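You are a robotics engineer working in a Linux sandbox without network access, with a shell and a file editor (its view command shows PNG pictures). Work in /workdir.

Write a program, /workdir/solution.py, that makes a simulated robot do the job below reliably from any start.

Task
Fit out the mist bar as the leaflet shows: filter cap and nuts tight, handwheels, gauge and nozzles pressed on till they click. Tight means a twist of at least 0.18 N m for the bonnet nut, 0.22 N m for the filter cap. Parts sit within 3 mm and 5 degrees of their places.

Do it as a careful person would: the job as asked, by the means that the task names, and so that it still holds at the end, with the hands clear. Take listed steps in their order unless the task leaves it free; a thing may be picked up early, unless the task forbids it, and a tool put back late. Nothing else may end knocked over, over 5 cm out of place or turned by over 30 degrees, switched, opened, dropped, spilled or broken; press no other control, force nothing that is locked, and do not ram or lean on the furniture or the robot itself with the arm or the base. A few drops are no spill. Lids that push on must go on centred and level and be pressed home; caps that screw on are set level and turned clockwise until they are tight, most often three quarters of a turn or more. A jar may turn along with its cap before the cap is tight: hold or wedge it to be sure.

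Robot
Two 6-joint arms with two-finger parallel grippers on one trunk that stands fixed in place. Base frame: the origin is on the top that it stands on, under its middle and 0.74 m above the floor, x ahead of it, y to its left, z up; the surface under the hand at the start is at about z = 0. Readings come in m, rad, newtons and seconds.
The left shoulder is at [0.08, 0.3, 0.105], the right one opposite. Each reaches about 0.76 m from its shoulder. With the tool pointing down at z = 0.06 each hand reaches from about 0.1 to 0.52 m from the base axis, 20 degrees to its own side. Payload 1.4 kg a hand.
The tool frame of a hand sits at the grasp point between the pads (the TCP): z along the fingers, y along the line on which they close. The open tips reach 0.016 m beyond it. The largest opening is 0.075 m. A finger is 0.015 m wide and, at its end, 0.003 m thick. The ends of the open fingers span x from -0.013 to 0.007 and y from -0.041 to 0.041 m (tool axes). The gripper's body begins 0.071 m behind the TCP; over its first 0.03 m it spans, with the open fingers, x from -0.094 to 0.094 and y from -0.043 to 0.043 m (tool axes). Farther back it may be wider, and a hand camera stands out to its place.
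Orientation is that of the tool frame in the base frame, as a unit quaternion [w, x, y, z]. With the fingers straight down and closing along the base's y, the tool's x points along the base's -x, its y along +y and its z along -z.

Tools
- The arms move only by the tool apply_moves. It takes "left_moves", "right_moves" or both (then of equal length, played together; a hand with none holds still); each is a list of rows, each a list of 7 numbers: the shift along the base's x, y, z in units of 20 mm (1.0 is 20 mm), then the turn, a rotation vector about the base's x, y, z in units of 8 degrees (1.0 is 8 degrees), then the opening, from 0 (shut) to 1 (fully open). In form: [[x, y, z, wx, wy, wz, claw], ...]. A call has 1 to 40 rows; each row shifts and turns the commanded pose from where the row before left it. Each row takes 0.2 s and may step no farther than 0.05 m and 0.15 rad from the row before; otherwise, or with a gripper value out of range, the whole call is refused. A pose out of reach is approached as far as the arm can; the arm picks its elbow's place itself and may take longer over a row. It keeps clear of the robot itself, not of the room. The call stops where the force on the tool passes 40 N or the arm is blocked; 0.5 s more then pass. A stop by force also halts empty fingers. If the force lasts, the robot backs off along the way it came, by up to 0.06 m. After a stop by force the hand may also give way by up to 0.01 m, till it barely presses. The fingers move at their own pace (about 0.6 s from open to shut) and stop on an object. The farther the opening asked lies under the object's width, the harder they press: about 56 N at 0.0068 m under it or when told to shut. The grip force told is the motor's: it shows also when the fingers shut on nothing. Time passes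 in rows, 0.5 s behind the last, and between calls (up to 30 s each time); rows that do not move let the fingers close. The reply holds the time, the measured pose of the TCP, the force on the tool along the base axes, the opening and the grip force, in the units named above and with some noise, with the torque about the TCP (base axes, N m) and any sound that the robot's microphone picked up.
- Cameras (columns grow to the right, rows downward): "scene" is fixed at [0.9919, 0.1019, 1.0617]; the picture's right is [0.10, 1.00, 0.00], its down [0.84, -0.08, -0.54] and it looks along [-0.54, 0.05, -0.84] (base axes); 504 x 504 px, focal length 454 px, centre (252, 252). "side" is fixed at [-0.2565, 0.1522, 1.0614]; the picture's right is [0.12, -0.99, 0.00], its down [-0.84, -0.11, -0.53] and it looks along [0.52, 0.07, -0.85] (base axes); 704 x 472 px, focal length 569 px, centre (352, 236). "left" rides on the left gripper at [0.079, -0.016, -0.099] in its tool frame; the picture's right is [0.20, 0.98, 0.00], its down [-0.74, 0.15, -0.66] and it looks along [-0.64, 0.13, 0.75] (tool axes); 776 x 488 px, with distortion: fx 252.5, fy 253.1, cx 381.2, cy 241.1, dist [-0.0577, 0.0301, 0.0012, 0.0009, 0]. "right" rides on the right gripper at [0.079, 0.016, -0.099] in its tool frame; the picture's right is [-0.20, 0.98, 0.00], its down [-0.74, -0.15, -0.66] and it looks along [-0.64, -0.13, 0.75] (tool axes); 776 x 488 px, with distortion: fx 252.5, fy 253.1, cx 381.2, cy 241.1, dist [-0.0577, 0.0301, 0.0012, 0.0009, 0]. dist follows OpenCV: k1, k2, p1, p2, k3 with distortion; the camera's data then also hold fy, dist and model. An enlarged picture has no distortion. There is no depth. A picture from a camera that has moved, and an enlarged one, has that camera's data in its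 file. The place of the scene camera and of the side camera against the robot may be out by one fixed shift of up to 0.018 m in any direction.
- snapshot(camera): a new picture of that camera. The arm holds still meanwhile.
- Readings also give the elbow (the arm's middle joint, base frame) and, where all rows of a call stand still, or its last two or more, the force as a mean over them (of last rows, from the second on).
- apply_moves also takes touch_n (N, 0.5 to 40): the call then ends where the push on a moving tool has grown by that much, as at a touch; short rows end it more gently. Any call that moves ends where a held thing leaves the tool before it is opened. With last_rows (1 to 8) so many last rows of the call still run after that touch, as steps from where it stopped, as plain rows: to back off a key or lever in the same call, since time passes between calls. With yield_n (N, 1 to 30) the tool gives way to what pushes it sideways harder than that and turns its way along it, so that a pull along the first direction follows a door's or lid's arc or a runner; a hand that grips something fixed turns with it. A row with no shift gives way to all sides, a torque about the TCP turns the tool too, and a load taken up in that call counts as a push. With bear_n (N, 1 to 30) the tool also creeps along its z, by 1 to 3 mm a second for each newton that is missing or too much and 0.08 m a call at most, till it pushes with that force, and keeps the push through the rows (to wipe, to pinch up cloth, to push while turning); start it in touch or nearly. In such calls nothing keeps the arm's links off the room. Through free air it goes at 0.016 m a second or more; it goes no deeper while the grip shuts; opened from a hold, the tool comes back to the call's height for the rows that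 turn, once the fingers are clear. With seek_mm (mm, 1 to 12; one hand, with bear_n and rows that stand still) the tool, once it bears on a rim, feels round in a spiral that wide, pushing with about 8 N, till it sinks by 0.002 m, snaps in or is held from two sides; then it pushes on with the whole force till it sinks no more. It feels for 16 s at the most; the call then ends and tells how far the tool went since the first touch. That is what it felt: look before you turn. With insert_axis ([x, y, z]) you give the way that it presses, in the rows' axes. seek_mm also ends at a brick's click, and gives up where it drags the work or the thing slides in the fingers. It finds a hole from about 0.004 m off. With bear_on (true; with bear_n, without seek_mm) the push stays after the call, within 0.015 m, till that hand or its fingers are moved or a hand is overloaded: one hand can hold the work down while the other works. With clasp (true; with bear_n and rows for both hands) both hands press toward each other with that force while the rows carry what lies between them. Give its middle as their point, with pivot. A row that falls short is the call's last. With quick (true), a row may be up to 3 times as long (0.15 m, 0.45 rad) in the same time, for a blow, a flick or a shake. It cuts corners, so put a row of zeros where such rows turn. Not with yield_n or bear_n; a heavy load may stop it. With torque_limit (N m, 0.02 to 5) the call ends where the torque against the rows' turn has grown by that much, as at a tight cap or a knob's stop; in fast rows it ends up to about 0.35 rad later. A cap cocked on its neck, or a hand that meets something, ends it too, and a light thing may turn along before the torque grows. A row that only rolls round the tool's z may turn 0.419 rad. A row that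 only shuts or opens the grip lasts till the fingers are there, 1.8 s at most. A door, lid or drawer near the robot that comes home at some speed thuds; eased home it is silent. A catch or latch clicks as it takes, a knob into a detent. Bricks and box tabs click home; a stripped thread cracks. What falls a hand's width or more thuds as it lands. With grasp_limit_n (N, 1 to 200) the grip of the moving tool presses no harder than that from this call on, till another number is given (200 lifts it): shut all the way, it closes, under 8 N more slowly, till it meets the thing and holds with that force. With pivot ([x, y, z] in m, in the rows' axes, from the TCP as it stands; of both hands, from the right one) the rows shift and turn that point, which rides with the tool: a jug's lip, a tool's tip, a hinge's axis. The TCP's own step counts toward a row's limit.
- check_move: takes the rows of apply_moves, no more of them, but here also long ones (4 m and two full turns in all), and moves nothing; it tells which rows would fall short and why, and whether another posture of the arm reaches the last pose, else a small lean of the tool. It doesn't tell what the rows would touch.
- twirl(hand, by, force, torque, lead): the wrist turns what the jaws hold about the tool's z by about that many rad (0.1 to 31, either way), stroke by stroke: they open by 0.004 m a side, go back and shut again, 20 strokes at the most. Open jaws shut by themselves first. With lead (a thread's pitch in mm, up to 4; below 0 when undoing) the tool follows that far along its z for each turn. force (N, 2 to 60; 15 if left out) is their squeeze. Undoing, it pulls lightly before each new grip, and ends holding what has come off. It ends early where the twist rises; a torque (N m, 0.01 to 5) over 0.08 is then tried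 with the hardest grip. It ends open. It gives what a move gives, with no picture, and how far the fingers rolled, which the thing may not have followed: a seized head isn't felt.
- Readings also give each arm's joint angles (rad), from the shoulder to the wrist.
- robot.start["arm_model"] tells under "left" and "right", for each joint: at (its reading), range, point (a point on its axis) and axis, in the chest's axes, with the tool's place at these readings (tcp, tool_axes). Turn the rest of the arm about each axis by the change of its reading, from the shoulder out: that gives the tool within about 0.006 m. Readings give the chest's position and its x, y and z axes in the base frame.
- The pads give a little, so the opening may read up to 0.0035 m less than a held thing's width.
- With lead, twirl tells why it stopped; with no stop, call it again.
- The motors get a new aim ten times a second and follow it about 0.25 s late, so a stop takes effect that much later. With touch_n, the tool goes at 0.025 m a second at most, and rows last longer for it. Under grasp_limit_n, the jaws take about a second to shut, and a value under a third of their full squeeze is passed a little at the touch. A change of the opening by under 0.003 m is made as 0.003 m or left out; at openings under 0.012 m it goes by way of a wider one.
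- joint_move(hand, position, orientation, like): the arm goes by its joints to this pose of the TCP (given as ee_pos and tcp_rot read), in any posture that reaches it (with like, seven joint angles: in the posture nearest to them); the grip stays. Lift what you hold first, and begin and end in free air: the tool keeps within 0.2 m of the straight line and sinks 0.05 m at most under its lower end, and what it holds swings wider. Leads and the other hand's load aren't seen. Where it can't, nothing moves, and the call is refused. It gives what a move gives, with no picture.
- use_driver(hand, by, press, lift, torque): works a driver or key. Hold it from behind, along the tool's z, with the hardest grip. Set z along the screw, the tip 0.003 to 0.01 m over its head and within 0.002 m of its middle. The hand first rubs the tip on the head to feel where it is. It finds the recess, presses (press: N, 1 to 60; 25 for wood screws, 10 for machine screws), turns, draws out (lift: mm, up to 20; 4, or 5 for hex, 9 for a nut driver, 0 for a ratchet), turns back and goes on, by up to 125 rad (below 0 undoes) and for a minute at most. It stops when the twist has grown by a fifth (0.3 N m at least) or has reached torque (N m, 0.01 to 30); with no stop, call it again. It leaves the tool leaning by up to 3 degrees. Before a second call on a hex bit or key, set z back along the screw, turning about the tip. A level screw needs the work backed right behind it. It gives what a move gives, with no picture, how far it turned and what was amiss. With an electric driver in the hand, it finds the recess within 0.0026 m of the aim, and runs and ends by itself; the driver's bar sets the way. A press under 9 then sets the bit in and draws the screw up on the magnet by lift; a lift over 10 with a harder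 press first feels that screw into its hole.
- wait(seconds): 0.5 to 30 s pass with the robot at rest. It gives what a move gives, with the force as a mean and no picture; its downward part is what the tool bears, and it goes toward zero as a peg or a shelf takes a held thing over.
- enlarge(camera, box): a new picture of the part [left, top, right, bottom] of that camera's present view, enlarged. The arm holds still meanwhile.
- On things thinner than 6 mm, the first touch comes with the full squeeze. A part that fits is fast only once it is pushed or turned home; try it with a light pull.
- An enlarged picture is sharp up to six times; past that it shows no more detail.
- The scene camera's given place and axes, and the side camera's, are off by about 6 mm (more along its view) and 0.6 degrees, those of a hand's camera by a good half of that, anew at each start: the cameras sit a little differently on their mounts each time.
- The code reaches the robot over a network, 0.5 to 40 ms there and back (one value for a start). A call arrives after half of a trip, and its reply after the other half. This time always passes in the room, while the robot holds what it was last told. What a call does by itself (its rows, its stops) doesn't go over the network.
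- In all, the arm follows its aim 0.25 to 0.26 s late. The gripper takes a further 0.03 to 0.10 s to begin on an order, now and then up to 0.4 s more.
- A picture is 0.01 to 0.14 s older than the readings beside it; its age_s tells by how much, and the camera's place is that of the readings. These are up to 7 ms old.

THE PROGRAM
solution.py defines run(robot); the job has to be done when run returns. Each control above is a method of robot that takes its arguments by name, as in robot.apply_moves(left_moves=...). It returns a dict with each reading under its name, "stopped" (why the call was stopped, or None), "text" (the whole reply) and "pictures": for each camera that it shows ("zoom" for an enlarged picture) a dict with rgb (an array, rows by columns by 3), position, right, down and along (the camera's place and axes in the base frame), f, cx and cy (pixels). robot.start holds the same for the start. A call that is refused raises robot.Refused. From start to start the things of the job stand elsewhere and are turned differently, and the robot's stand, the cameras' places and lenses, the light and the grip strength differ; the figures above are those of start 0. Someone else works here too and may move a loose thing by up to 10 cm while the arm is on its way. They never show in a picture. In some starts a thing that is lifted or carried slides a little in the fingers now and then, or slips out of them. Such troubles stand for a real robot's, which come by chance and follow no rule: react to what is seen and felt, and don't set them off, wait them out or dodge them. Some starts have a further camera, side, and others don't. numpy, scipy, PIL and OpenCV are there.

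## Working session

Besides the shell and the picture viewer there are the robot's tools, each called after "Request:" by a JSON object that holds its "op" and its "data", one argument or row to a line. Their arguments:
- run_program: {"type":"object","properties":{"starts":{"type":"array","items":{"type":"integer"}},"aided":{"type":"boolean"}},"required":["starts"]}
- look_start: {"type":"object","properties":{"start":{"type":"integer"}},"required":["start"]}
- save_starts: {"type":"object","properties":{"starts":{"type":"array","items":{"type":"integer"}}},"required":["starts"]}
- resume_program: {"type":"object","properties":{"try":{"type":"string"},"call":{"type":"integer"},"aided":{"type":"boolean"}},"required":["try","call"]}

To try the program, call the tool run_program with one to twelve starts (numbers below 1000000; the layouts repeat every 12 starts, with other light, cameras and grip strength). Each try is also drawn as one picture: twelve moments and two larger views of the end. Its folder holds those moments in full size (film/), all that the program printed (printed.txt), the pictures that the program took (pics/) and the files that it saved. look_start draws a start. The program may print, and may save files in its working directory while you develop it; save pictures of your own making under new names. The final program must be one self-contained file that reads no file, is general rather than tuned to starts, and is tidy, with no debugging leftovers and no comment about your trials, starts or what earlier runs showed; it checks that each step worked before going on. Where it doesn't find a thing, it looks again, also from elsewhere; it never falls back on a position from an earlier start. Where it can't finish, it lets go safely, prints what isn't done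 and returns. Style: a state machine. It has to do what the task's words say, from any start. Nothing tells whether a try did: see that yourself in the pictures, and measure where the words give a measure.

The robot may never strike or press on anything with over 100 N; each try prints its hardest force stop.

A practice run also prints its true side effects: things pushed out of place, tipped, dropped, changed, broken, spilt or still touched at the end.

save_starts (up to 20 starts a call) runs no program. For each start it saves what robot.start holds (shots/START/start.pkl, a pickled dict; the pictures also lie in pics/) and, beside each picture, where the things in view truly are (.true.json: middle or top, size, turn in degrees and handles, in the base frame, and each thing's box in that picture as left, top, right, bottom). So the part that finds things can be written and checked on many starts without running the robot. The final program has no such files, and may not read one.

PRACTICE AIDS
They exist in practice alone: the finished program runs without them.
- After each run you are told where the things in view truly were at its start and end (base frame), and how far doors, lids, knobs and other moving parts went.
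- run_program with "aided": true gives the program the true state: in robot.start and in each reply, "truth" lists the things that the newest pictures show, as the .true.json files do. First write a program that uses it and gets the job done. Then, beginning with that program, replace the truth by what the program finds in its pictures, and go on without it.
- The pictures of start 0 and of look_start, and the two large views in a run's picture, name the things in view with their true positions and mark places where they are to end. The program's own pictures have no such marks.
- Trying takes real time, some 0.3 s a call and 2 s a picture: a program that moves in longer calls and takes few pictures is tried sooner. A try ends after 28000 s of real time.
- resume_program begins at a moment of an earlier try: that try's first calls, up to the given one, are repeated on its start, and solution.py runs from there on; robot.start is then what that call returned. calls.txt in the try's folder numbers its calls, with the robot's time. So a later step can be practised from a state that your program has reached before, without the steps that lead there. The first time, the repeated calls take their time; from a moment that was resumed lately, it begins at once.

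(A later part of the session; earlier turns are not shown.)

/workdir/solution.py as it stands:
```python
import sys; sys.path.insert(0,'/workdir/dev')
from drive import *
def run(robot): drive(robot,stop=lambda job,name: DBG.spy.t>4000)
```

Request:
{"op": "run_program", "data": {
  "starts": [72,73,74,75,76,77,78,79,80,81,82,83]
}}

```text
start 72: the program ran to its end; ended at 381 s after 163 calls; force stops 0; side effects: mb screen is still touched; picture: runs/056_start72/film.png
truly, at the start (base frame, m): valve cartridge middle [0.51, 0.036, 0.029], turned -9.0 degrees; valve cartridge middle [0.272, 0.087, 0.029], turned 44.0 degrees; valve cartridge middle [0.351, -0.147, 0.029], turned -65.0 degrees; valve cartridge middle [0.368, -0.069, 0.029], turned 32.0 degrees; filter screen middle [0.367, 0.513, 0.031], turned -134.0 degrees; sealing ring middle [0.75, 0.312, 0.031], turned -146.0 degrees; bonnet nut middle [0.292, 0.164, 0.008], turned -31.0 degrees; red handwheel middle [0.285, 0.283, 0.008], turned 165.0 degrees; blue mist nozzle middle [0.189, 0.042, 0.009], turned 128.0 degrees; bonnet nut middle [0.221, 0.127, 0.008], turned 142.0 degrees; red handwheel middle [0.522, 0.398, 0.008], turned 20.0 degrees; orange mist nozzle middle [0.415, -0.02, 0.009], turned -139.0 degrees; bonnet nut middle [0.155, -0.032, 0.008], turned -79.0 degrees; red handwheel middle [0.428, 0.277, 0.008], turned 141.0 degrees; orange mist nozzle middle [0.22, -0.012, 0.009], turned -20.0 degrees; bonnet nut middle [0.136, 0.209, 0.008], turned 161.0 degrees
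truly, at the end (base frame, m): valve cartridge middle [0.51, 0.036, 0.029], turned -9.0 degrees; valve cartridge middle [0.272, 0.087, 0.029], turned 44.0 degrees; valve cartridge middle [0.351, -0.147, 0.029], turned -65.0 degrees; valve cartridge middle [0.368, -0.069, 0.029], turned 32.0 degrees; filter screen middle [0.364, 0.602, 0.065], turned 36.0 degrees; sealing ring middle [0.75, 0.312, 0.031], turned -146.0 degrees; bonnet nut middle [0.292, 0.164, 0.008], turned -31.0 degrees; red handwheel middle [0.285, 0.283, 0.008], turned 165.0 degrees; blue mist nozzle middle [0.189, 0.042, 0.009], turned 128.0 degrees; bonnet nut middle [0.221, 0.127, 0.008], turned 142.0 degrees; red handwheel middle [0.522, 0.398, 0.008], turned 20.0 degrees; orange mist nozzle middle [0.415, -0.02, 0.009], turned -139.0 degrees; bonnet nut middle [0.155, -0.032, 0.008], turned -79.0 degrees; red handwheel middle [0.428, 0.277, 0.008], turned 141.0 degrees; orange mist nozzle middle [0.22, -0.012, 0.009], turned -20.0 degrees; bonnet nut middle [0.136, 0.209, 0.008], turned 161.0 degrees
CRASH                                         ~~~~~~~~^^^^^^
  File "/workdir/dev/lib.py", line 23, in truth_of
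    key=m.thing.kind.name.split()[-1]; c=[t for t in T if key in t['name'] and 'centre' in t]
                                                     ^
TypeError: 'function' object is not iterable

CRASH                                         ~~~~~~~~^^^^^^
  File "/workdir/dev/lib.py", line 23, in truth_of
    key=m.thing.kind.name.split()[-1]; c=[t for t in T if key in t['name'] and 'centre' in t]
                                                     ^
TypeError: 'function' object is not iterable

CRASH                                         ~~~~~~~~^^^^^^
  File "/workdir/dev/lib.py", line 23, in truth_of
    key=m.thing.kind.name.split()[-1]; c=[t for t in T if key in t['name'] and 'centre' in t]
                                                     ^
TypeError: 'function' object is not iterable

CRASH                                         ~~~~~~~~^^^^^^
  File "/workdir/dev/lib.py", line 23, in truth_of
    key=m.thing.kind.name.split()[-1]; c=[t for t in T if key in t['name'] and 'centre' in t]
                                                     ^
TypeError: 'function' object is not iterable

start 73: the program ran to its end; ended at 334 s after 166 calls; force stops 0; side effects: mb screen is still touched; picture: runs/056_start73/film.png
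truly, at the start (base frame, m): valve cartridge middle [0.2, -0.006, 0.029], turned -45.0 degrees; valve cartridge middle [0.048, 0.174, 0.029], turned 9.0 degrees; valve cartridge middle [0.561, -0.036, 0.029], turned 59.0 degrees; valve cartridge middle [0.462, 0.116, 0.029], turned 135.0 degrees; filter screen middle [0.453, 0.348, 0.031], turned -111.0 degrees; sealing ring middle [0.364, 0.656, 0.031], turned -108.0 degrees; bonnet nut middle [0.107, 0.502, 0.008], turned -53.0 degrees; red handwheel middle [0.152, 0.436, 0.008], turned -156.0 degrees; blue mist nozzle middle [0.432, 0.266, 0.009], turned 8.0 degrees; bonnet nut middle [0.154, 0.345, 0.008], turned 50.0 degrees; red handwheel middle [0.433, 0.192, 0.008], turned 68.0 degrees; orange mist nozzle middle [0.349, -0.174, 0.009], turned -1.0 degrees; bonnet nut middle [0.19, 0.06, 0.008], turned -3.0 degrees; red handwheel middle [0.143, 0.269, 0.008], turned 159.0 degrees; orange mist nozzle middle [0.485, -0.005, 0.009], turned -147.0 degrees; bonnet nut middle [0.219, 0.204, 0.008], turned -130.0 degrees
truly, at the end (base frame, m): valve cartridge middle [0.2, -0.006, 0.029], turned -45.0 degrees; valve cartridge middle [0.048, 0.174, 0.029], turned 9.0 degrees; valve cartridge middle [0.561, -0.036, 0.029], turned 59.0 degrees; valve cartridge middle [0.462, 0.116, 0.029], turned 135.0 degrees; filter screen middle [0.132, -0.086, 0.066], turned 9.0 degrees; sealing ring middle [0.364, 0.656, 0.031], turned -108.0 degrees; bonnet nut middle [0.107, 0.502, 0.008], turned -53.0 degrees; red handwheel middle [0.152, 0.436, 0.008], turned -156.0 degrees; blue mist nozzle middle [0.432, 0.266, 0.009], turned 8.0 degrees; bonnet nut middle [0.154, 0.345, 0.008], turned 50.0 degrees; red handwheel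 middle [0.433, 0.192, 0.008], turned 68.0 degrees; orange mist nozzle middle [0.349, -0.174, 0.009], turned -1.0 degrees; bonnet nut middle [0.19, 0.06, 0.008], turned -3.0 degrees; red handwheel middle [0.143, 0.269, 0.008], turned 159.0 degrees; orange mist nozzle middle [0.485, -0.005, 0.009], turned -147.0 degrees; bonnet nut middle [0.219, 0.204, 0.008], turned -130.0 degrees
CRASH                                         ~~~~~~~~^^^^^^
  File "/workdir/dev/lib.py", line 23, in truth_of
    key=m.thing.kind.name.split()[-1]; c=[t for t in T if key in t['name'] and 'centre' in t]
                                                     ^
TypeError: 'function' object is not iterable

CRASH                                         ~~~~~~~~^^^^^^
  File "/workdir/dev/lib.py", line 23, in truth_of
    key=m.thing.kind.name.split()[-1]; c=[t for t in T if key in t['name'] and 'centre' in t]
                                                     ^
TypeError: 'function' object is not iterable

CRASH                                         ~~~~~~~~^^^^^^
  File "/workdir/dev/lib.py", line 23, in truth_of
    key=m.thing.kind.name.split()[-1]; c=[t for t in T if key in t['name'] and 'centre' in t]
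                                                     ^
TypeError: 'function' object is not iterable

CRASH                                         ~~~~~~~~^^^^^^
  File "/workdir/dev/lib.py", line 23, in truth_of
    key=m.thing.kind.name.split()[-1]; c=[t for t in T if key in t['name'] and 'centre' in t]
                                                     ^
TypeError: 'function' object is not iterable

start 74: the program ran to its end; ended at 342 s after 159 calls; force stops 0; side effects: mb screen is still touched; picture: runs/056_start74/film.png
truly, at the start (base frame, m): valve cartridge middle [0.284, 0.063, 0.029], turned -126.0 degrees; valve cartridge middle [0.319, 0.256, 0.029], turned 96.0 degrees; valve cartridge middle [0.162, 0.28, 0.029], turned -30.0 degrees; valve cartridge middle [0.335, -0.136, 0.029], turned 169.0 degrees; filter screen middle [0.408, 0.315, 0.031], turned 56.0 degrees; sealing ring middle [0.799, 0.322, 0.031], turned -110.0 degrees; bonnet nut middle [0.478, 0.099, 0.008], turned 24.0 degrees; red handwheel middle [0.223, 0.31, 0.008], turned -119.0 degrees; blue mist nozzle middle [0.208, 0.2, 0.009], turned -161.0 degrees; bonnet nut middle [0.339, 0.377, 0.008], turned 104.0 degrees; red handwheel middle [0.526, 0.422, 0.008], turned 2.0 degrees; orange mist nozzle middle [0.138, 0.074, 0.009], turned -78.0 degrees; bonnet nut middle [0.133, 0.228, 0.008], turned -44.0 degrees; red handwheel middle [0.441, 0.507, 0.008], turned -172.0 degrees; orange mist nozzle middle [0.236, 0.094, 0.009], turned 88.0 degrees; bonnet nut middle [0.316, -0.247, 0.008], turned 138.0 degrees
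truly, at the end (base frame, m): valve cartridge middle [0.284, 0.063, 0.029], turned -126.0 degrees; valve cartridge middle [0.319, 0.256, 0.029], turned 96.0 degrees; valve cartridge middle [0.162, 0.28, 0.029], turned -30.0 degrees; valve cartridge middle [0.335, -0.136, 0.029], turned 169.0 degrees; filter screen middle [0.348, 0.622, 0.066], turned 126.0 degrees; sealing ring middle [0.799, 0.322, 0.031], turned -110.0 degrees; bonnet nut middle [0.478, 0.099, 0.008], turned 24.0 degrees; red handwheel middle [0.223, 0.31, 0.008], turned -119.0 degrees; blue mist nozzle middle [0.208, 0.2, 0.009], turned -161.0 degrees; bonnet nut middle [0.339, 0.377, 0.008], turned 104.0 degrees; red handwheel middle [0.526, 0.422, 0.008], turned 2.0 degrees; orange mist nozzle middle [0.138, 0.074, 0.009], turned -78.0 degrees; bonnet nut middle [0.133, 0.228, 0.008], turned -44.0 degrees; red handwheel middle [0.441, 0.507, 0.008], turned -172.0 degrees; orange mist nozzle middle [0.236, 0.094, 0.009], turned 88.0 degrees; bonnet nut middle [0.316, -0.247, 0.008], turned 138.0 degrees
CRASH                                         ~~~~~~~~^^^^^^
  File "/workdir/dev/lib.py", line 23, in truth_of
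    key=m.thing.kind.name.split()[-1]; c=[t for t in T if key in t['name'] and 'centre' in t]
                                                     ^
TypeError: 'function' object is not iterable

CRASH                                         ~~~~~~~~^^^^^^
  File "/workdir/dev/lib.py", line 23, in truth_of
    key=m.thing.kind.name.split()[-1]; c=[t for t in T if key in t['name'] and 'centre' in t]
                                                     ^
TypeError: 'function' object is not iterable

CRASH                                         ~~~~~~~~^^^^^^
  File "/workdir/dev/lib.py", line 23, in truth_of
    key=m.thing.kind.name.split()[-1]; c=[t for t in T if key in t['name'] and 'centre' in t]
                                                     ^
TypeError: 'function' object is not iterable

CRASH                                         ~~~~~~~~^^^^^^
  File "/workdir/dev/lib.py", line 23, in truth_of
    key=m.thing.kind.name.split()[-1]; c=[t for t in T if key in t['name'] and 'centre' in t]
                                                     ^
TypeError: 'function' object is not iterable

start 75: the program ran to its end; ended at 346 s after 182 calls; force stops 0; side effects: mb screen is still touched; picture: runs/056_start75/film.png
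truly, at the start (base frame, m): valve cartridge middle [0.494, -0.529, 0.029], turned 173.0 degrees; valve cartridge middle [0.34, -0.651, 0.029], turned 0.0 degrees; valve cartridge middle [0.314, -0.561, 0.029], turned -149.0 degrees; valve cartridge middle [0.25, -0.559, 0.029], turned -121.0 degrees; filter screen middle [0.571, -0.01, 0.031], turned 50.0 degrees; sealing ring middle [0.433, -0.03, 0.031], turned -88.0 degrees; bonnet nut middle [0.348, -0.049, 0.008], turned -43.0 degrees; red handwheel middle [0.11, -0.456, 0.008], turned 112.0 degrees; blue mist nozzle middle [0.278, -0.413, 0.014], turned -180.0 degrees; bonnet nut middle [0.122, -0.169, 0.008], turned -6.0 degrees; red handwheel middle [0.148, -0.039, 0.008], turned -177.0 degrees; orange mist nozzle middle [0.467, -0.401, 0.009], turned 25.0 degrees; bonnet nut middle [0.274, -0.634, 0.008], turned 93.0 degrees; red handwheel middle [0.242, -0.271, 0.008], turned 74.0 degrees; orange mist nozzle middle [0.133, -0.583, 0.009], turned -20.0 degrees; bonnet nut middle [0.566, -0.681, 0.008], turned -5.0 degrees
truly, at the end (base frame, m): valve cartridge middle [0.494, -0.529, 0.029], turned 173.0 degrees; valve cartridge middle [0.34, -0.651, 0.029], turned 0.0 degrees; valve cartridge middle [0.314, -0.561, 0.029], turned -149.0 degrees; valve cartridge middle [0.25, -0.559, 0.029], turned -121.0 degrees; filter screen middle [0.132, 0.084, 0.067], turned 30.0 degrees; sealing ring middle [0.433, -0.03, 0.031], turned -88.0 degrees; bonnet nut middle [0.348, -0.049, 0.008], turned -43.0 degrees; red handwheel middle [0.11, -0.456, 0.008], turned 112.0 degrees; blue mist nozzle middle [0.278, -0.413, 0.014], turned -180.0 degrees; bonnet nut middle [0.122, -0.169, 0.008], turned -6.0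 degrees; red handwheel middle [0.148, -0.039, 0.008], turned -177.0 degrees; orange mist nozzle middle [0.467, -0.401, 0.009], turned 25.0 degrees; bonnet nut middle [0.274, -0.634, 0.008], turned 93.0 degrees; red handwheel middle [0.242, -0.271, 0.008], turned 74.0 degrees; orange mist nozzle middle [0.133, -0.583, 0.009], turned -20.0 degrees; bonnet nut middle [0.566, -0.681, 0.008], turned -5.0 degrees
CRASH                                         ~~~~~~~~^^^^^^
  File "/workdir/dev/lib.py", line 23, in truth_of
    key=m.thing.kind.name.split()[-1]; c=[t for t in T if key in t['name'] and 'centre' in t]
                                                     ^
TypeError: 'function' object is not iterable

CRASH                                         ~~~~~~~~^^^^^^
  File "/workdir/dev/lib.py", line 23, in truth_of
    key=m.thing.kind.name.split()[-1]; c=[t for t in T if key in t['name'] and 'centre' in t]
                                                     ^
TypeError: 'function' object is not iterable

CRASH                                         ~~~~~~~~^^^^^^
  File "/workdir/dev/lib.py", line 23, in truth_of
    key=m.thing.kind.name.split()[-1]; c=[t for t in T if key in t['name'] and 'centre' in t]
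                                                     ^
TypeError: 'function' object is not iterable

CRASH                                         ~~~~~~~~^^^^^^
  File "/workdir/dev/lib.py", line 23, in truth_of
    key=m.thing.kind.name.split()[-1]; c=[t for t in T if key in t['name'] and 'centre' in t]
                                                     ^
TypeError: 'function' object is not iterable

start 76: the program ran to its end; ended at 304 s after 149 calls; force stops 0; side effects: mb screen is still touched; picture: runs/056_start76/film.png
truly, at the start (base frame, m): valve cartridge middle [0.202, -0.336, 0.029], turned 117.0 degrees; valve cartridge middle [0.501, -0.397, 0.029], turned -178.0 degrees; valve cartridge middle [0.535, -0.657, 0.029], turned 101.0 degrees; valve cartridge middle [0.301, -0.402, 0.029], turned 169.0 degrees; filter screen middle [0.413, 0.181, 0.031], turned 62.0 degrees; sealing ring middle [0.489, 0.089, 0.031], turned -86.0 degrees; red handwheel middle [0.393, 0.063, 0.008], turned -86.0 degrees; blue mist nozzle middle [0.506, -0.546, 0.009], turned -3.0 degrees; bonnet nut middle [0.494, -0.301, 0.008], turned 102.0 degrees; red handwheel middle [0.252, -0.146, 0.008], turned -125.0 degrees; orange mist nozzle middle [0.546, -0.707, 0.009], turned 1.0 degrees; bonnet nut middle [0.126, -0.425, 0.008], turned -139.0 degrees; red handwheel middle [0.135, 0.032, 0.008], turned 37.0 degrees; orange mist nozzle middle [0.546, -0.538, 0.009], turned 85.0 degrees; bonnet nut middle [0.266, -0.531, 0.008], turned -1.0 degrees; red handwheel middle [0.314, 0.062, 0.008], turned -41.0 degrees
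truly, at the end (base frame, m): valve cartridge middle [0.202, -0.336, 0.029], turned 117.0 degrees; valve cartridge middle [0.501, -0.397, 0.029], turned -178.0 degrees; valve cartridge middle [0.535, -0.657, 0.029], turned 101.0 degrees; valve cartridge middle [0.301, -0.402, 0.029], turned 169.0 degrees; filter screen middle [0.355, 0.408, 0.066], turned -157.0 degrees; sealing ring middle [0.489, 0.089, 0.031], turned -86.0 degrees; bonnet nut middle [0.143, -0.137, 0.008], turned 55.0 degrees; red handwheel middle [0.393, 0.063, 0.008], turned -86.0 degrees; blue mist nozzle middle [0.506, -0.546, 0.009], turned -3.0 degrees; bonnet nut middle [0.494, -0.301, 0.008], turned 102.0 degrees; red handwheel middle [0.252, -0.146, 0.008], turned -125.0 degrees; orange mist nozzle middle [0.546, -0.707, 0.009], turned 1.0 degrees; bonnet nut middle [0.126, -0.425, 0.008], turned -139.0 degrees; orange mist nozzle middle [0.546, -0.538, 0.009], turned 85.0 degrees; bonnet nut middle [0.266, -0.531, 0.008], turned -1.0 degrees; red handwheel middle [0.314, 0.062, 0.008], turned -41.0 degrees
CRASH                                         ~~~~~~~~^^^^^^
  File "/workdir/dev/lib.py", line 23, in truth_of
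    key=m.thing.kind.name.split()[-1]; c=[t for t in T if key in t['name'] and 'centre' in t]
                                                     ^
TypeError: 'function' object is not iterable

CRASH                                         ~~~~~~~~^^^^^^
  File "/workdir/dev/lib.py", line 23, in truth_of
    key=m.thing.kind.name.split()[-1]; c=[t for t in T if key in t['name'] and 'centre' in t]
                                                     ^
TypeError: 'function' object is not iterable

CRASH                                         ~~~~~~~~^^^^^^
  File "/workdir/dev/lib.py", line 23, in truth_of
    key=m.thing.kind.name.split()[-1]; c=[t for t in T if key in t['name'] and 'centre' in t]
                                                     ^
TypeError: 'function' object is not iterable

CRASH                                         ~~~~~~~~^^^^^^
  File "/workdir/dev/lib.py", line 23, in truth_of
    key=m.thing.kind.name.split()[-1]; c=[t for t in T if key in t['name'] and 'centre' in t]
                                                     ^
TypeError: 'function' object is not iterable

start 77: the program ran to its end; ended at 332 s after 163 calls; force stops 0; side effects: mb screen is still touched; picture: runs/056_start77/film.png
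truly, at the start (base frame, m): valve cartridge middle [0.827, -0.26, 0.029], turned -66.0 degrees; valve cartridge middle [0.784, -0.233, 0.029], turned -40.0 degrees; valve cartridge middle [0.622, -0.259, 0.029], turned 180.0 degrees; valve cartridge middle [0.58, -0.438, 0.029], turned -50.0 degrees; filter screen middle [0.364, 0.257, 0.031], turned 72.0 degrees; sealing ring middle [0.175, 0.059, 0.031], turned -45.0 degrees; bonnet nut middle [0.31, -0.515, 0.008], turned 113.0 degrees; red handwheel middle [0.204, -0.199, 0.008], turned 28.0 degrees; blue mist nozzle middle [0.397, -0.565, 0.009], turned -48.0 degrees; bonnet nut middle [0.364, -0.368, 0.008], turned 94.0 degrees; red handwheel middle [0.341, -0.277, 0.008], turned -55.0 degrees; orange mist nozzle middle [0.75, -0.285, 0.009], turned -4.0 degrees; bonnet nut middle [0.405, -0.311, 0.008], turned 47.0 degrees; red handwheel middle [0.261, -0.239, 0.008], turned -106.0 degrees; orange mist nozzle middle [0.652, -0.519, 0.009], turned 55.0 degrees; bonnet nut middle [0.42, -0.471, 0.008], turned 13.0 degrees
truly, at the end (base frame, m): valve cartridge middle [0.827, -0.26, 0.029], turned -66.0 degrees; valve cartridge middle [0.784, -0.233, 0.029], turned -40.0 degrees; valve cartridge middle [0.622, -0.259, 0.029], turned 180.0 degrees; valve cartridge middle [0.58, -0.438, 0.029], turned -50.0 degrees; filter screen middle [0.331, 0.308, 0.066], turned -159.0 degrees; sealing ring middle [0.175, 0.059, 0.031], turned -45.0 degrees; bonnet nut middle [0.31, -0.515, 0.008], turned 113.0 degrees; red handwheel middle [0.204, -0.199, 0.008], turned 28.0 degrees; blue mist nozzle middle [0.397, -0.565, 0.009], turned -48.0 degrees; bonnet nut middle [0.364, -0.368, 0.008], turned 94.0 degrees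; red handwheel middle [0.341, -0.277, 0.008], turned -55.0 degrees; orange mist nozzle middle [0.75, -0.285, 0.009], turned -4.0 degrees; bonnet nut middle [0.405, -0.311, 0.008], turned 47.0 degrees; red handwheel middle [0.261, -0.239, 0.008], turned -106.0 degrees; orange mist nozzle middle [0.652, -0.519, 0.009], turned 55.0 degrees; bonnet nut middle [0.42, -0.471, 0.008], turned 13.0 degrees
CRASH                                         ~~~~~~~~^^^^^^
  File "/workdir/dev/lib.py", line 23, in truth_of
    key=m.thing.kind.name.split()[-1]; c=[t for t in T if key in t['name'] and 'centre' in t]
                                                     ^
TypeError: 'function' object is not iterable

CRASH                                         ~~~~~~~~^^^^^^
  File "/workdir/dev/lib.py", line 23, in truth_of
    key=m.thing.kind.name.split()[-1]; c=[t for t in T if key in t['name'] and 'centre' in t]
                                                     ^
TypeError: 'function' object is not iterable

CRASH                                         ~~~~~~~~^^^^^^
  File "/workdir/dev/lib.py", line 23, in truth_of
    key=m.thing.kind.name.split()[-1]; c=[t for t in T if key in t['name'] and 'centre' in t]
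                                                     ^
TypeError: 'function' object is not iterable

CRASH                                         ~~~~~~~~^^^^^^
  File "/workdir/dev/lib.py", line 23, in truth_of
    key=m.thing.kind.name.split()[-1]; c=[t for t in T if key in t['name'] and 'centre' in t]
                                                     ^
TypeError: 'function' object is not iterable

start 78: the program ran to its end; ended at 334 s after 171 calls; force stops 0; side effects: mb screen is still touched; picture: runs/056_start78/film.png
truly, at the start (base frame, m): valve cartridge middle [0.599, -0.626, 0.029], turned -43.0 degrees; valve cartridge middle [0.284, -0.382, 0.029], turned -150.0 degrees; valve cartridge middle [0.33, -0.638, 0.029], turned 156.0 degrees; valve cartridge middle [0.484, -0.582, 0.029], turned -95.0 degrees; filter screen middle [0.513, -0.147, 0.031], turned -178.0 degrees; sealing ring middle [0.459, 0.061, 0.031], turned -103.0 degrees; bonnet nut middle [0.256, -0.275, 0.008], turned 88.0 degrees; red handwheel middle [0.143, -0.08, 0.008], turned -80.0 degrees; blue mist nozzle middle [0.139, -0.43, 0.009], turned -106.0 degrees; bonnet nut middle [0.204, -0.087, 0.008], turned -101.0 degrees; red handwheel middle [0.261, -0.189, 0.008], turned 118.0 degrees; orange mist nozzle middle [0.577, -0.509, 0.009], turned 42.0 degrees; bonnet nut middle [0.257, -0.462, 0.008], turned 171.0 degrees; red handwheel middle [0.184, -0.204, 0.008], turned -121.0 degrees; orange mist nozzle middle [0.463, -0.364, 0.009], turned -81.0 degrees; bonnet nut middle [0.214, -0.549, 0.008], turned -21.0 degrees
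truly, at the end (base frame, m): valve cartridge middle [0.599, -0.626, 0.029], turned -43.0 degrees; valve cartridge middle [0.284, -0.382, 0.029], turned -150.0 degrees; valve cartridge middle [0.33, -0.638, 0.029], turned 156.0 degrees; valve cartridge middle [0.484, -0.582, 0.029], turned -95.0 degrees; filter screen middle [0.205, 0.136, 0.066], turned -109.0 degrees; sealing ring middle [0.459, 0.061, 0.031], turned -103.0 degrees; bonnet nut middle [0.256, -0.275, 0.008], turned 88.0 degrees; red handwheel middle [0.143, -0.08, 0.008], turned -80.0 degrees; blue mist nozzle middle [0.139, -0.43, 0.009], turned -106.0 degrees; bonnet nut middle [0.204, -0.087, 0.008], turned -101.0 degrees; red handwheel middle [0.261, -0.189, 0.008], turned 118.0 degrees; orange mist nozzle middle [0.577, -0.509, 0.009], turned 42.0 degrees; bonnet nut middle [0.257, -0.462, 0.008], turned 171.0 degrees; red handwheel middle [0.184, -0.204, 0.008], turned -121.0 degrees; orange mist nozzle middle [0.463, -0.364, 0.009], turned -81.0 degrees; bonnet nut middle [0.214, -0.549, 0.008], turned -21.0 degrees
CRASH                                         ~~~~~~~~^^^^^^
  File "/workdir/dev/lib.py", line 23, in truth_of
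    key=m.thing.kind.name.split()[-1]; c=[t for t in T if key in t['name'] and 'centre' in t]
                                                     ^
TypeError: 'function' object is not iterable

CRASH                                         ~~~~~~~~^^^^^^
  File "/workdir/dev/lib.py", line 23, in truth_of
    key=m.thing.kind.name.split()[-1]; c=[t for t in T if key in t['name'] and 'centre' in t]
                                                     ^
TypeError: 'function' object is not iterable

CRASH                                         ~~~~~~~~^^^^^^
  File "/workdir/dev/lib.py", line 23, in truth_of
    key=m.thing.kind.name.split()[-1]; c=[t for t in T if key in t['name'] and 'centre' in t]
                                                     ^
TypeError: 'function' object is not iterable

CRASH                                         ~~~~~~~~^^^^^^
  File "/workdir/dev/lib.py", line 23, in truth_of
    key=m.thing.kind.name.split()[-1]; c=[t for t in T if key in t['name'] and 'centre' in t]
                                                     ^
TypeError: 'function' object is not iterable

start 79: the program ran to its end; ended at 318 s after 156 calls; force stops 0; side effects: mb screen is still touched; picture: runs/056_start79/film.png
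truly, at the start (base frame, m): valve cartridge middle [0.101, -0.128, 0.029], turned -15.0 degrees; valve cartridge middle [0.154, 0.329, 0.029], turned 69.0 degrees; valve cartridge middle [0.193, -0.214, 0.029], turned -123.0 degrees; valve cartridge middle [0.071, 0.05, 0.029], turned 124.0 degrees; filter screen middle [0.618, 0.424, 0.031], turned -125.0 degrees; sealing ring middle [0.759, 0.355, 0.031], turned -121.0 degrees; bonnet nut middle [0.29, 0.309, 0.008], turned -180.0 degrees; red handwheel middle [0.377, 0.292, 0.008], turned -45.0 degrees; blue mist nozzle middle [0.262, 0.088, 0.009], turned -128.0 degrees; bonnet nut middle [0.367, 0.387, 0.008], turned 121.0 degrees; red handwheel middle [0.485, 0.459, 0.008], turned -150.0 degrees; orange mist nozzle middle [0.386, -0.136, 0.009], turned 38.0 degrees; bonnet nut middle [0.163, 0.17, 0.008], turned 61.0 degrees; red handwheel middle [0.418, 0.344, 0.008], turned -175.0 degrees; orange mist nozzle middle [0.327, -0.131, 0.009], turned -177.0 degrees; bonnet nut middle [0.165, 0.253, 0.008], turned 30.0 degrees
truly, at the end (base frame, m): valve cartridge middle [0.101, -0.128, 0.029], turned -15.0 degrees; valve cartridge middle [0.193, -0.214, 0.029], turned -123.0 degrees; valve cartridge middle [0.071, 0.05, 0.029], turned 124.0 degrees; filter screen middle [0.404, 0.641, 0.065], turned 165.0 degrees; sealing ring middle [0.759, 0.355, 0.031], turned -121.0 degrees; bonnet nut middle [0.29, 0.309, 0.008], turned -180.0 degrees; red handwheel middle [0.377, 0.292, 0.008], turned -45.0 degrees; blue mist nozzle middle [0.262, 0.088, 0.009], turned -128.0 degrees; bonnet nut middle [0.367, 0.387, 0.008], turned 121.0 degrees; red handwheel middle [0.485, 0.459, 0.008], turned -150.0 degrees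; orange mist nozzle middle [0.386, -0.136, 0.009], turned 38.0 degrees; bonnet nut middle [0.163, 0.17, 0.008], turned 61.0 degrees; red handwheel middle [0.418, 0.344, 0.008], turned -175.0 degrees; orange mist nozzle middle [0.327, -0.131, 0.009], turned -177.0 degrees; bonnet nut middle [0.165, 0.253, 0.008], turned 30.0 degrees; red handwheel middle [0.512, 0.548, 0.008], turned 48.0 degrees
CRASH                                         ~~~~~~~~^^^^^^
  File "/workdir/dev/lib.py", line 23, in truth_of
    key=m.thing.kind.name.split()[-1]; c=[t for t in T if key in t['name'] and 'centre' in t]
                                                     ^
TypeError: 'function' object is not iterable

CRASH                                         ~~~~~~~~^^^^^^
  File "/workdir/dev/lib.py", line 23, in truth_of
    key=m.thing.kind.name.split()[-1]; c=[t for t in T if key in t['name'] and 'centre' in t]
                                                     ^
TypeError: 'function' object is not iterable

CRASH                                         ~~~~~~~~^^^^^^
  File "/workdir/dev/lib.py", line 23, in truth_of
    key=m.thing.kind.name.split()[-1]; c=[t for t in T if key in t['name'] and 'centre' in t]
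                                                     ^
TypeError: 'function' object is not iterable

CRASH                                         ~~~~~~~~^^^^^^
  File "/workdir/dev/lib.py", line 23, in truth_of
    key=m.thing.kind.name.split()[-1]; c=[t for t in T if key in t['name'] and 'centre' in t]
                                                     ^
TypeError: 'function' object is not iterable

start 80: the program ran to its end; ended at 333 s after 160 calls; force stops 0; side effects: mb screen is still touched; picture: runs/056_start80/film.png
truly, at the start (base frame, m): valve cartridge middle [0.222, -0.463, 0.029], turned 147.0 degrees; valve cartridge middle [0.096, -0.535, 0.029], turned 169.0 degrees; valve cartridge middle [0.26, -0.598, 0.029], turned -17.0 degrees; valve cartridge middle [0.444, -0.808, 0.029], turned 102.0 degrees; filter screen middle [0.472, -0.162, 0.031], turned 75.0 degrees; sealing ring middle [0.424, -0.023, 0.031], turned -98.0 degrees; bonnet nut middle [0.273, -0.335, 0.008], turned -163.0 degrees; red handwheel middle [0.15, 0.012, 0.008], turned 20.0 degrees; blue mist nozzle middle [0.478, -0.469, 0.009], turned -60.0 degrees; bonnet nut middle [0.177, -0.358, 0.008], turned -7.0 degrees; red handwheel middle [0.487, -0.244, 0.008], turned 141.0 degrees; orange mist nozzle middle [0.495, -0.737, 0.009], turned -95.0 degrees; bonnet nut middle [0.568, -0.614, 0.008], turned -163.0 degrees; red handwheel middle [0.298, 0.086, 0.008], turned 86.0 degrees; orange mist nozzle middle [0.584, -0.718, 0.009], turned 173.0 degrees; bonnet nut middle [0.167, -0.58, 0.008], turned 122.0 degrees
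truly, at the end (base frame, m): valve cartridge middle [0.222, -0.463, 0.029], turned 147.0 degrees; valve cartridge middle [0.096, -0.535, 0.029], turned 169.0 degrees; valve cartridge middle [0.26, -0.598, 0.029], turned -17.0 degrees; valve cartridge middle [0.444, -0.808, 0.029], turned 102.0 degrees; filter screen middle [0.18, -0.116, 0.065], turned -74.0 degrees; sealing ring middle [0.424, -0.023, 0.031], turned -98.0 degrees; bonnet nut middle [0.273, -0.335, 0.008], turned -163.0 degrees; red handwheel middle [0.15, 0.012, 0.008], turned 20.0 degrees; blue mist nozzle middle [0.478, -0.469, 0.009], turned -60.0 degrees; bonnet nut middle [0.177, -0.358, 0.008], turned -7.0 degrees; red handwheel middle [0.487, -0.244, 0.008], turned 141.0 degrees; orange mist nozzle middle [0.495, -0.737, 0.009], turned -95.0 degrees; bonnet nut middle [0.568, -0.614, 0.008], turned -163.0 degrees; red handwheel middle [0.298, 0.086, 0.008], turned 86.0 degrees; orange mist nozzle middle [0.584, -0.718, 0.009], turned 173.0 degrees; bonnet nut middle [0.167, -0.58, 0.008], turned 122.0 degrees
CRASH                                         ~~~~~~~~^^^^^^
  File "/workdir/dev/lib.py", line 23, in truth_of
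    key=m.thing.kind.name.split()[-1]; c=[t for t in T if key in t['name'] and 'centre' in t]
                                                     ^
TypeError: 'function' object is not iterable

CRASH                                         ~~~~~~~~^^^^^^
  File "/workdir/dev/lib.py", line 23, in truth_of
    key=m.thing.kind.name.split()[-1]; c=[t for t in T if key in t['name'] and 'centre' in t]
                                                     ^
TypeError: 'function' object is not iterable

CRASH                                         ~~~~~~~~^^^^^^
  File "/workdir/dev/lib.py", line 23, in truth_of
    key=m.thing.kind.name.split()[-1]; c=[t for t in T if key in t['name'] and 'centre' in t]
                                                     ^
TypeError: 'function' object is not iterable

CRASH                                         ~~~~~~~~^^^^^^
  File "/workdir/dev/lib.py", line 23, in truth_of
    key=m.thing.kind.name.split()[-1]; c=[t for t in T if key in t['name'] and 'centre' in t]
                                                     ^
TypeError: 'function' object is not iterable

start 81: the program ran to its end; ended at 359 s after 169 calls; force stops 0; side effects: mb screen is still touched; picture: runs/056_start81/film.png
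truly, at the start (base frame, m): valve cartridge middle [0.384, -0.153, 0.029], turned -43.0 degrees; valve cartridge middle [0.394, 0.234, 0.029], turned 125.0 degrees; valve cartridge middle [0.082, 0.158, 0.029], turned -159.0 degrees; valve cartridge middle [0.365, -0.301, 0.029], turned 148.0 degrees; filter screen middle [0.558, 0.094, 0.031], turned 51.0 degrees; sealing ring middle [0.798, 0.234, 0.031], turned -120.0 degrees; bonnet nut middle [0.518, 0.035, 0.008], turned -80.0 degrees; red handwheel middle [0.476, 0.441, 0.008], turned -150.0 degrees; blue mist nozzle middle [0.408, -0.029, 0.009], turned -63.0 degrees; bonnet nut middle [0.417, 0.299, 0.008], turned 157.0 degrees; red handwheel middle [0.348, 0.345, 0.008], turned 79.0 degrees; orange mist nozzle middle [0.148, 0.053, 0.009], turned 142.0 degrees; bonnet nut middle [0.212, 0.102, 0.008], turned -9.0 degrees; red handwheel middle [0.324, 0.17, 0.008], turned -31.0 degrees; orange mist nozzle middle [0.231, 0.018, 0.04], turned 116.0 degrees; bonnet nut middle [0.314, 0.277, 0.008], turned 45.0 degrees
truly, at the end (base frame, m): valve cartridge middle [0.384, -0.153, 0.029], turned -43.0 degrees; valve cartridge middle [0.394, 0.234, 0.029], turned 125.0 degrees; valve cartridge middle [0.082, 0.158, 0.029], turned -159.0 degrees; valve cartridge middle [0.365, -0.301, 0.029], turned 148.0 degrees; filter screen middle [0.476, 0.571, 0.068], turned 94.0 degrees; sealing ring middle [0.798, 0.234, 0.031], turned -120.0 degrees; bonnet nut middle [0.518, 0.035, 0.008], turned -80.0 degrees; red handwheel middle [0.476, 0.441, 0.008], turned -150.0 degrees; blue mist nozzle middle [0.408, -0.029, 0.009], turned -63.0 degrees; bonnet nut middle [0.417, 0.299, 0.008], turned 157.0 degrees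; red handwheel middle [0.348, 0.345, 0.008], turned 79.0 degrees; orange mist nozzle middle [0.148, 0.053, 0.009], turned 142.0 degrees; bonnet nut middle [0.212, 0.102, 0.008], turned -9.0 degrees; red handwheel middle [0.324, 0.17, 0.008], turned -31.0 degrees; orange mist nozzle middle [0.231, 0.018, 0.04], turned 116.0 degrees; bonnet nut middle [0.314, 0.277, 0.008], turned 45.0 degrees
CRASH                                         ~~~~~~~~^^^^^^
  File "/workdir/dev/lib.py", line 23, in truth_of
    key=m.thing.kind.name.split()[-1]; c=[t for t in T if key in t['name'] and 'centre' in t]
                                                     ^
TypeError: 'function' object is not iterable

CRASH                                         ~~~~~~~~^^^^^^
  File "/workdir/dev/lib.py", line 23, in truth_of
    key=m.thing.kind.name.split()[-1]; c=[t for t in T if key in t['name'] and 'centre' in t]
                                                     ^
TypeError: 'function' object is not iterable

CRASH                                         ~~~~~~~~^^^^^^
  File "/workdir/dev/lib.py", line 23, in truth_of
    key=m.thing.kind.name.split()[-1]; c=[t for t in T if key in t['name'] and 'centre' in t]
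                                                     ^
TypeError: 'function' object is not iterable

CRASH                                         ~~~~~~~~^^^^^^
  File "/workdir/dev/lib.py", line 23, in truth_of
    key=m.thing.kind.name.split()[-1]; c=[t for t in T if key in t['name'] and 'centre' in t]
                                                     ^
TypeError: 'function' object is not iterable

start 82: the simulator could not run this start; take another

start 83: the program ran to its end; ended at 329 s after 155 calls; force stops 0; side effects: mb screen is still touched; picture: runs/056_start83/film.png
truly, at the start (base frame, m): valve cartridge middle [0.347, -0.313, 0.029], turned 34.0 degrees; valve cartridge middle [0.522, -0.421, 0.029], turned 149.0 degrees; valve cartridge middle [0.802, -0.44, 0.029], turned -35.0 degrees; valve cartridge middle [0.682, -0.376, 0.029], turned 36.0 degrees; filter screen middle [0.234, 0.168, 0.031], turned -73.0 degrees; sealing ring middle [0.186, 0.042, 0.031], turned -46.0 degrees; bonnet nut middle [0.294, -0.46, 0.008], turned 163.0 degrees; red handwheel middle [0.182, -0.299, 0.008], turned -64.0 degrees; blue mist nozzle middle [0.543, -0.333, 0.009], turned -66.0 degrees; bonnet nut middle [0.314, -0.543, 0.008], turned 20.0 degrees; red handwheel middle [0.207, -0.211, 0.008], turned 20.0 degrees; orange mist nozzle middle [0.66, -0.264, 0.009], turned -159.0 degrees; bonnet nut middle [0.297, -0.354, 0.008], turned -164.0 degrees; red handwheel middle [-0.068, -0.072, 0.008], turned -148.0 degrees; orange mist nozzle middle [0.442, -0.403, 0.009], turned -78.0 degrees; bonnet nut middle [0.463, -0.161, 0.008], turned 66.0 degrees
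truly, at the end (base frame, m): valve cartridge middle [0.347, -0.313, 0.029], turned 34.0 degrees; valve cartridge middle [0.522, -0.421, 0.029], turned 149.0 degrees; valve cartridge middle [0.802, -0.44, 0.029], turned -35.0 degrees; valve cartridge middle [0.682, -0.376, 0.029], turned 36.0 degrees; filter screen middle [0.244, 0.188, 0.066], turned 106.0 degrees; sealing ring middle [0.186, 0.042, 0.031], turned -46.0 degrees; bonnet nut middle [0.294, -0.46, 0.008], turned 163.0 degrees; red handwheel middle [0.182, -0.299, 0.008], turned -64.0 degrees; blue mist nozzle middle [0.543, -0.333, 0.009], turned -66.0 degrees; bonnet nut middle [0.314, -0.543, 0.008], turned 20.0 degrees; red handwheel middle [0.207, -0.211, 0.008], turned 20.0 degrees; orange mist nozzle middle [0.66, -0.264, 0.009], turned -159.0 degrees; bonnet nut middle [0.297, -0.354, 0.008], turned -164.0 degrees; red handwheel middle [-0.068, -0.072, 0.008], turned -148.0 degrees; orange mist nozzle middle [0.442, -0.403, 0.009], turned -78.0 degrees; bonnet nut middle [0.463, -0.161, 0.008], turned 66.0 degrees
CRASH                                         ~~~~~~~~^^^^^^
  File "/workdir/dev/lib.py", line 23, in truth_of
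    key=m.thing.kind.name.split()[-1]; c=[t for t in T if key in t['name'] and 'centre' in t]
                                                     ^
TypeError: 'function' object is not iterable

CRASH                                         ~~~~~~~~^^^^^^
  File "/workdir/dev/lib.py", line 23, in truth_of
    key=m.thing.kind.name.split()[-1]; c=[t for t in T if key in t['name'] and 'centre' in t]
                                                     ^
TypeError: 'function' object is not iterable

CRASH                                         ~~~~~~~~^^^^^^
  File "/workdir/dev/lib.py", line 23, in truth_of
    key=m.thing.kind.name.split()[-1]; c=[t for t in T if key in t['name'] and 'centre' in t]
                                                     ^
TypeError: 'function' object is not iterable

CRASH                                         ~~~~~~~~^^^^^^
  File "/workdir/dev/lib.py", line 23, in truth_of
    key=m.thing.kind.name.split()[-1]; c=[t for t in T if key in t['name'] and 'centre' in t]
                                                     ^
TypeError: 'function' object is not iterable
```

```bash
cd /workdir && ls && cat build.py && wc -l src/*.py solution.py
```

```text
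build.py
dev
mont.py
pics
runs
shots
solution.py
src
start0
v
"""Concatenates src/*.py into one file without the debug lines."""
import glob,sys,re
text=''.join(open(f).read() for f in sorted(glob.glob('/workdir/src/*.py')))
text=''.join(l for l in text.splitlines(True) if not l.rstrip().endswith('#D'))
text=re.sub(r'\n{4,}','\n\n\n',text).rstrip()+'\n'
out=sys.argv[1] if len(sys.argv)>1 else '/workdir/solution.py'
open(out,'w').write(text); compile(text,out,'exec'); print(out,len(text.splitlines()),'lines')
    95 src/a_geom.py
   162 src/b_solids.py
   114 src/c_models.py
   272 src/d_view.py
    85 src/e_kin.py
    98 src/f_room.py
   331 src/g_arm.py
   428 src/h_find.py
   114 src/i_plan.py
   359 src/j_grasp.py
   118 src/k_survey.py
   640 src/l_job.py
     3 solution.py
  2819 total
```

```bash
cd /workdir && cat dev/spy.py | head -40 && python build.py && cp solution.py dev/built_run57.py && diff <(cat dev/built_run50.py) solution.py
```

```text
"""Practice-only instrumentation."""
import pickle,time,cv2,numpy as np
class Spy:
    def __init__(s,robot): s.robot=robot; s.start=robot.start; s.Refused=robot.Refused; s.log=[]; s.n=0; s.t=0; s.spent=0; s.last=robot.start
    def __getattr__(s,name):
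        def call(**k):
            t=time.time(); r=getattr(s.robot,name)(**k); s.spent+=time.time()-t; s.n+=1; s.t=r.get('time_s',s.t); s.last=r; s.truth=r.get('truth',getattr(s,'truth',None))
            s.log.append(dict(n=s.n,name=name,args=k,r={a:b for a,b in r.items() if a not in('pictures',)}))
            return r
        return call
def keep_view(view,tag,store,scene):
    p={k:v for k,v in view.picture.items() if k!='rgb'}
    store.append(dict(tag=tag,pic=p,png=cv2.imencode('.png',view.picture['rgb'])[1],pose=view.pose.copy(),side=view.arm.side,zoom=view.zoom,reading=view.reading,gap=view.gap,other=view.other_joints,state=scene.calibration.state.copy()))
/workdir/solution.py 2760 lines
2320c2320,2321
<         """Brings the open fingers down round the part, the last bit by feel."""
---
>         """Brings the open fingers down round the part, the last bit by feel. A hand that is rolled over a lying part
>         comes to stand on its lower finger, and gets further down as the fingers narrow."""
2322c2323
<         arm, lying = move.arm, move.thing.lying
---
>         arm, lying, width = move.arm, move.thing.lying, move.pick.grasps.width[move.grasp]
2329,2331c2330,2339
<             arm.nudge(TIP, goal, 1.2 * MM)
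<             arm.dip(TIP, carry(arm.pose, TIP)[2] - goal[2])
<             there = carry(arm.pose, TIP)[2] < carry(self.tool, TIP)[2] + 7.5 * MM
---
>             high = np.inf
>             for _ in range(4):
>                 if high < 0.01 and lying and abs(self.tool[2, 1]) > 0.15:
>                     arm.grip(max((arm.opening + width) / 2, width + 6 * MM))
>                 arm.nudge(TIP, goal, 1.2 * MM)
>                 arm.dip(TIP, carry(arm.pose, TIP)[2] - goal[2])
>                 high = carry(arm.pose, TIP)[2] - goal[2]
>                 if high < 3.5 * MM:
>                     break
>             there = high < 8 * MM
```

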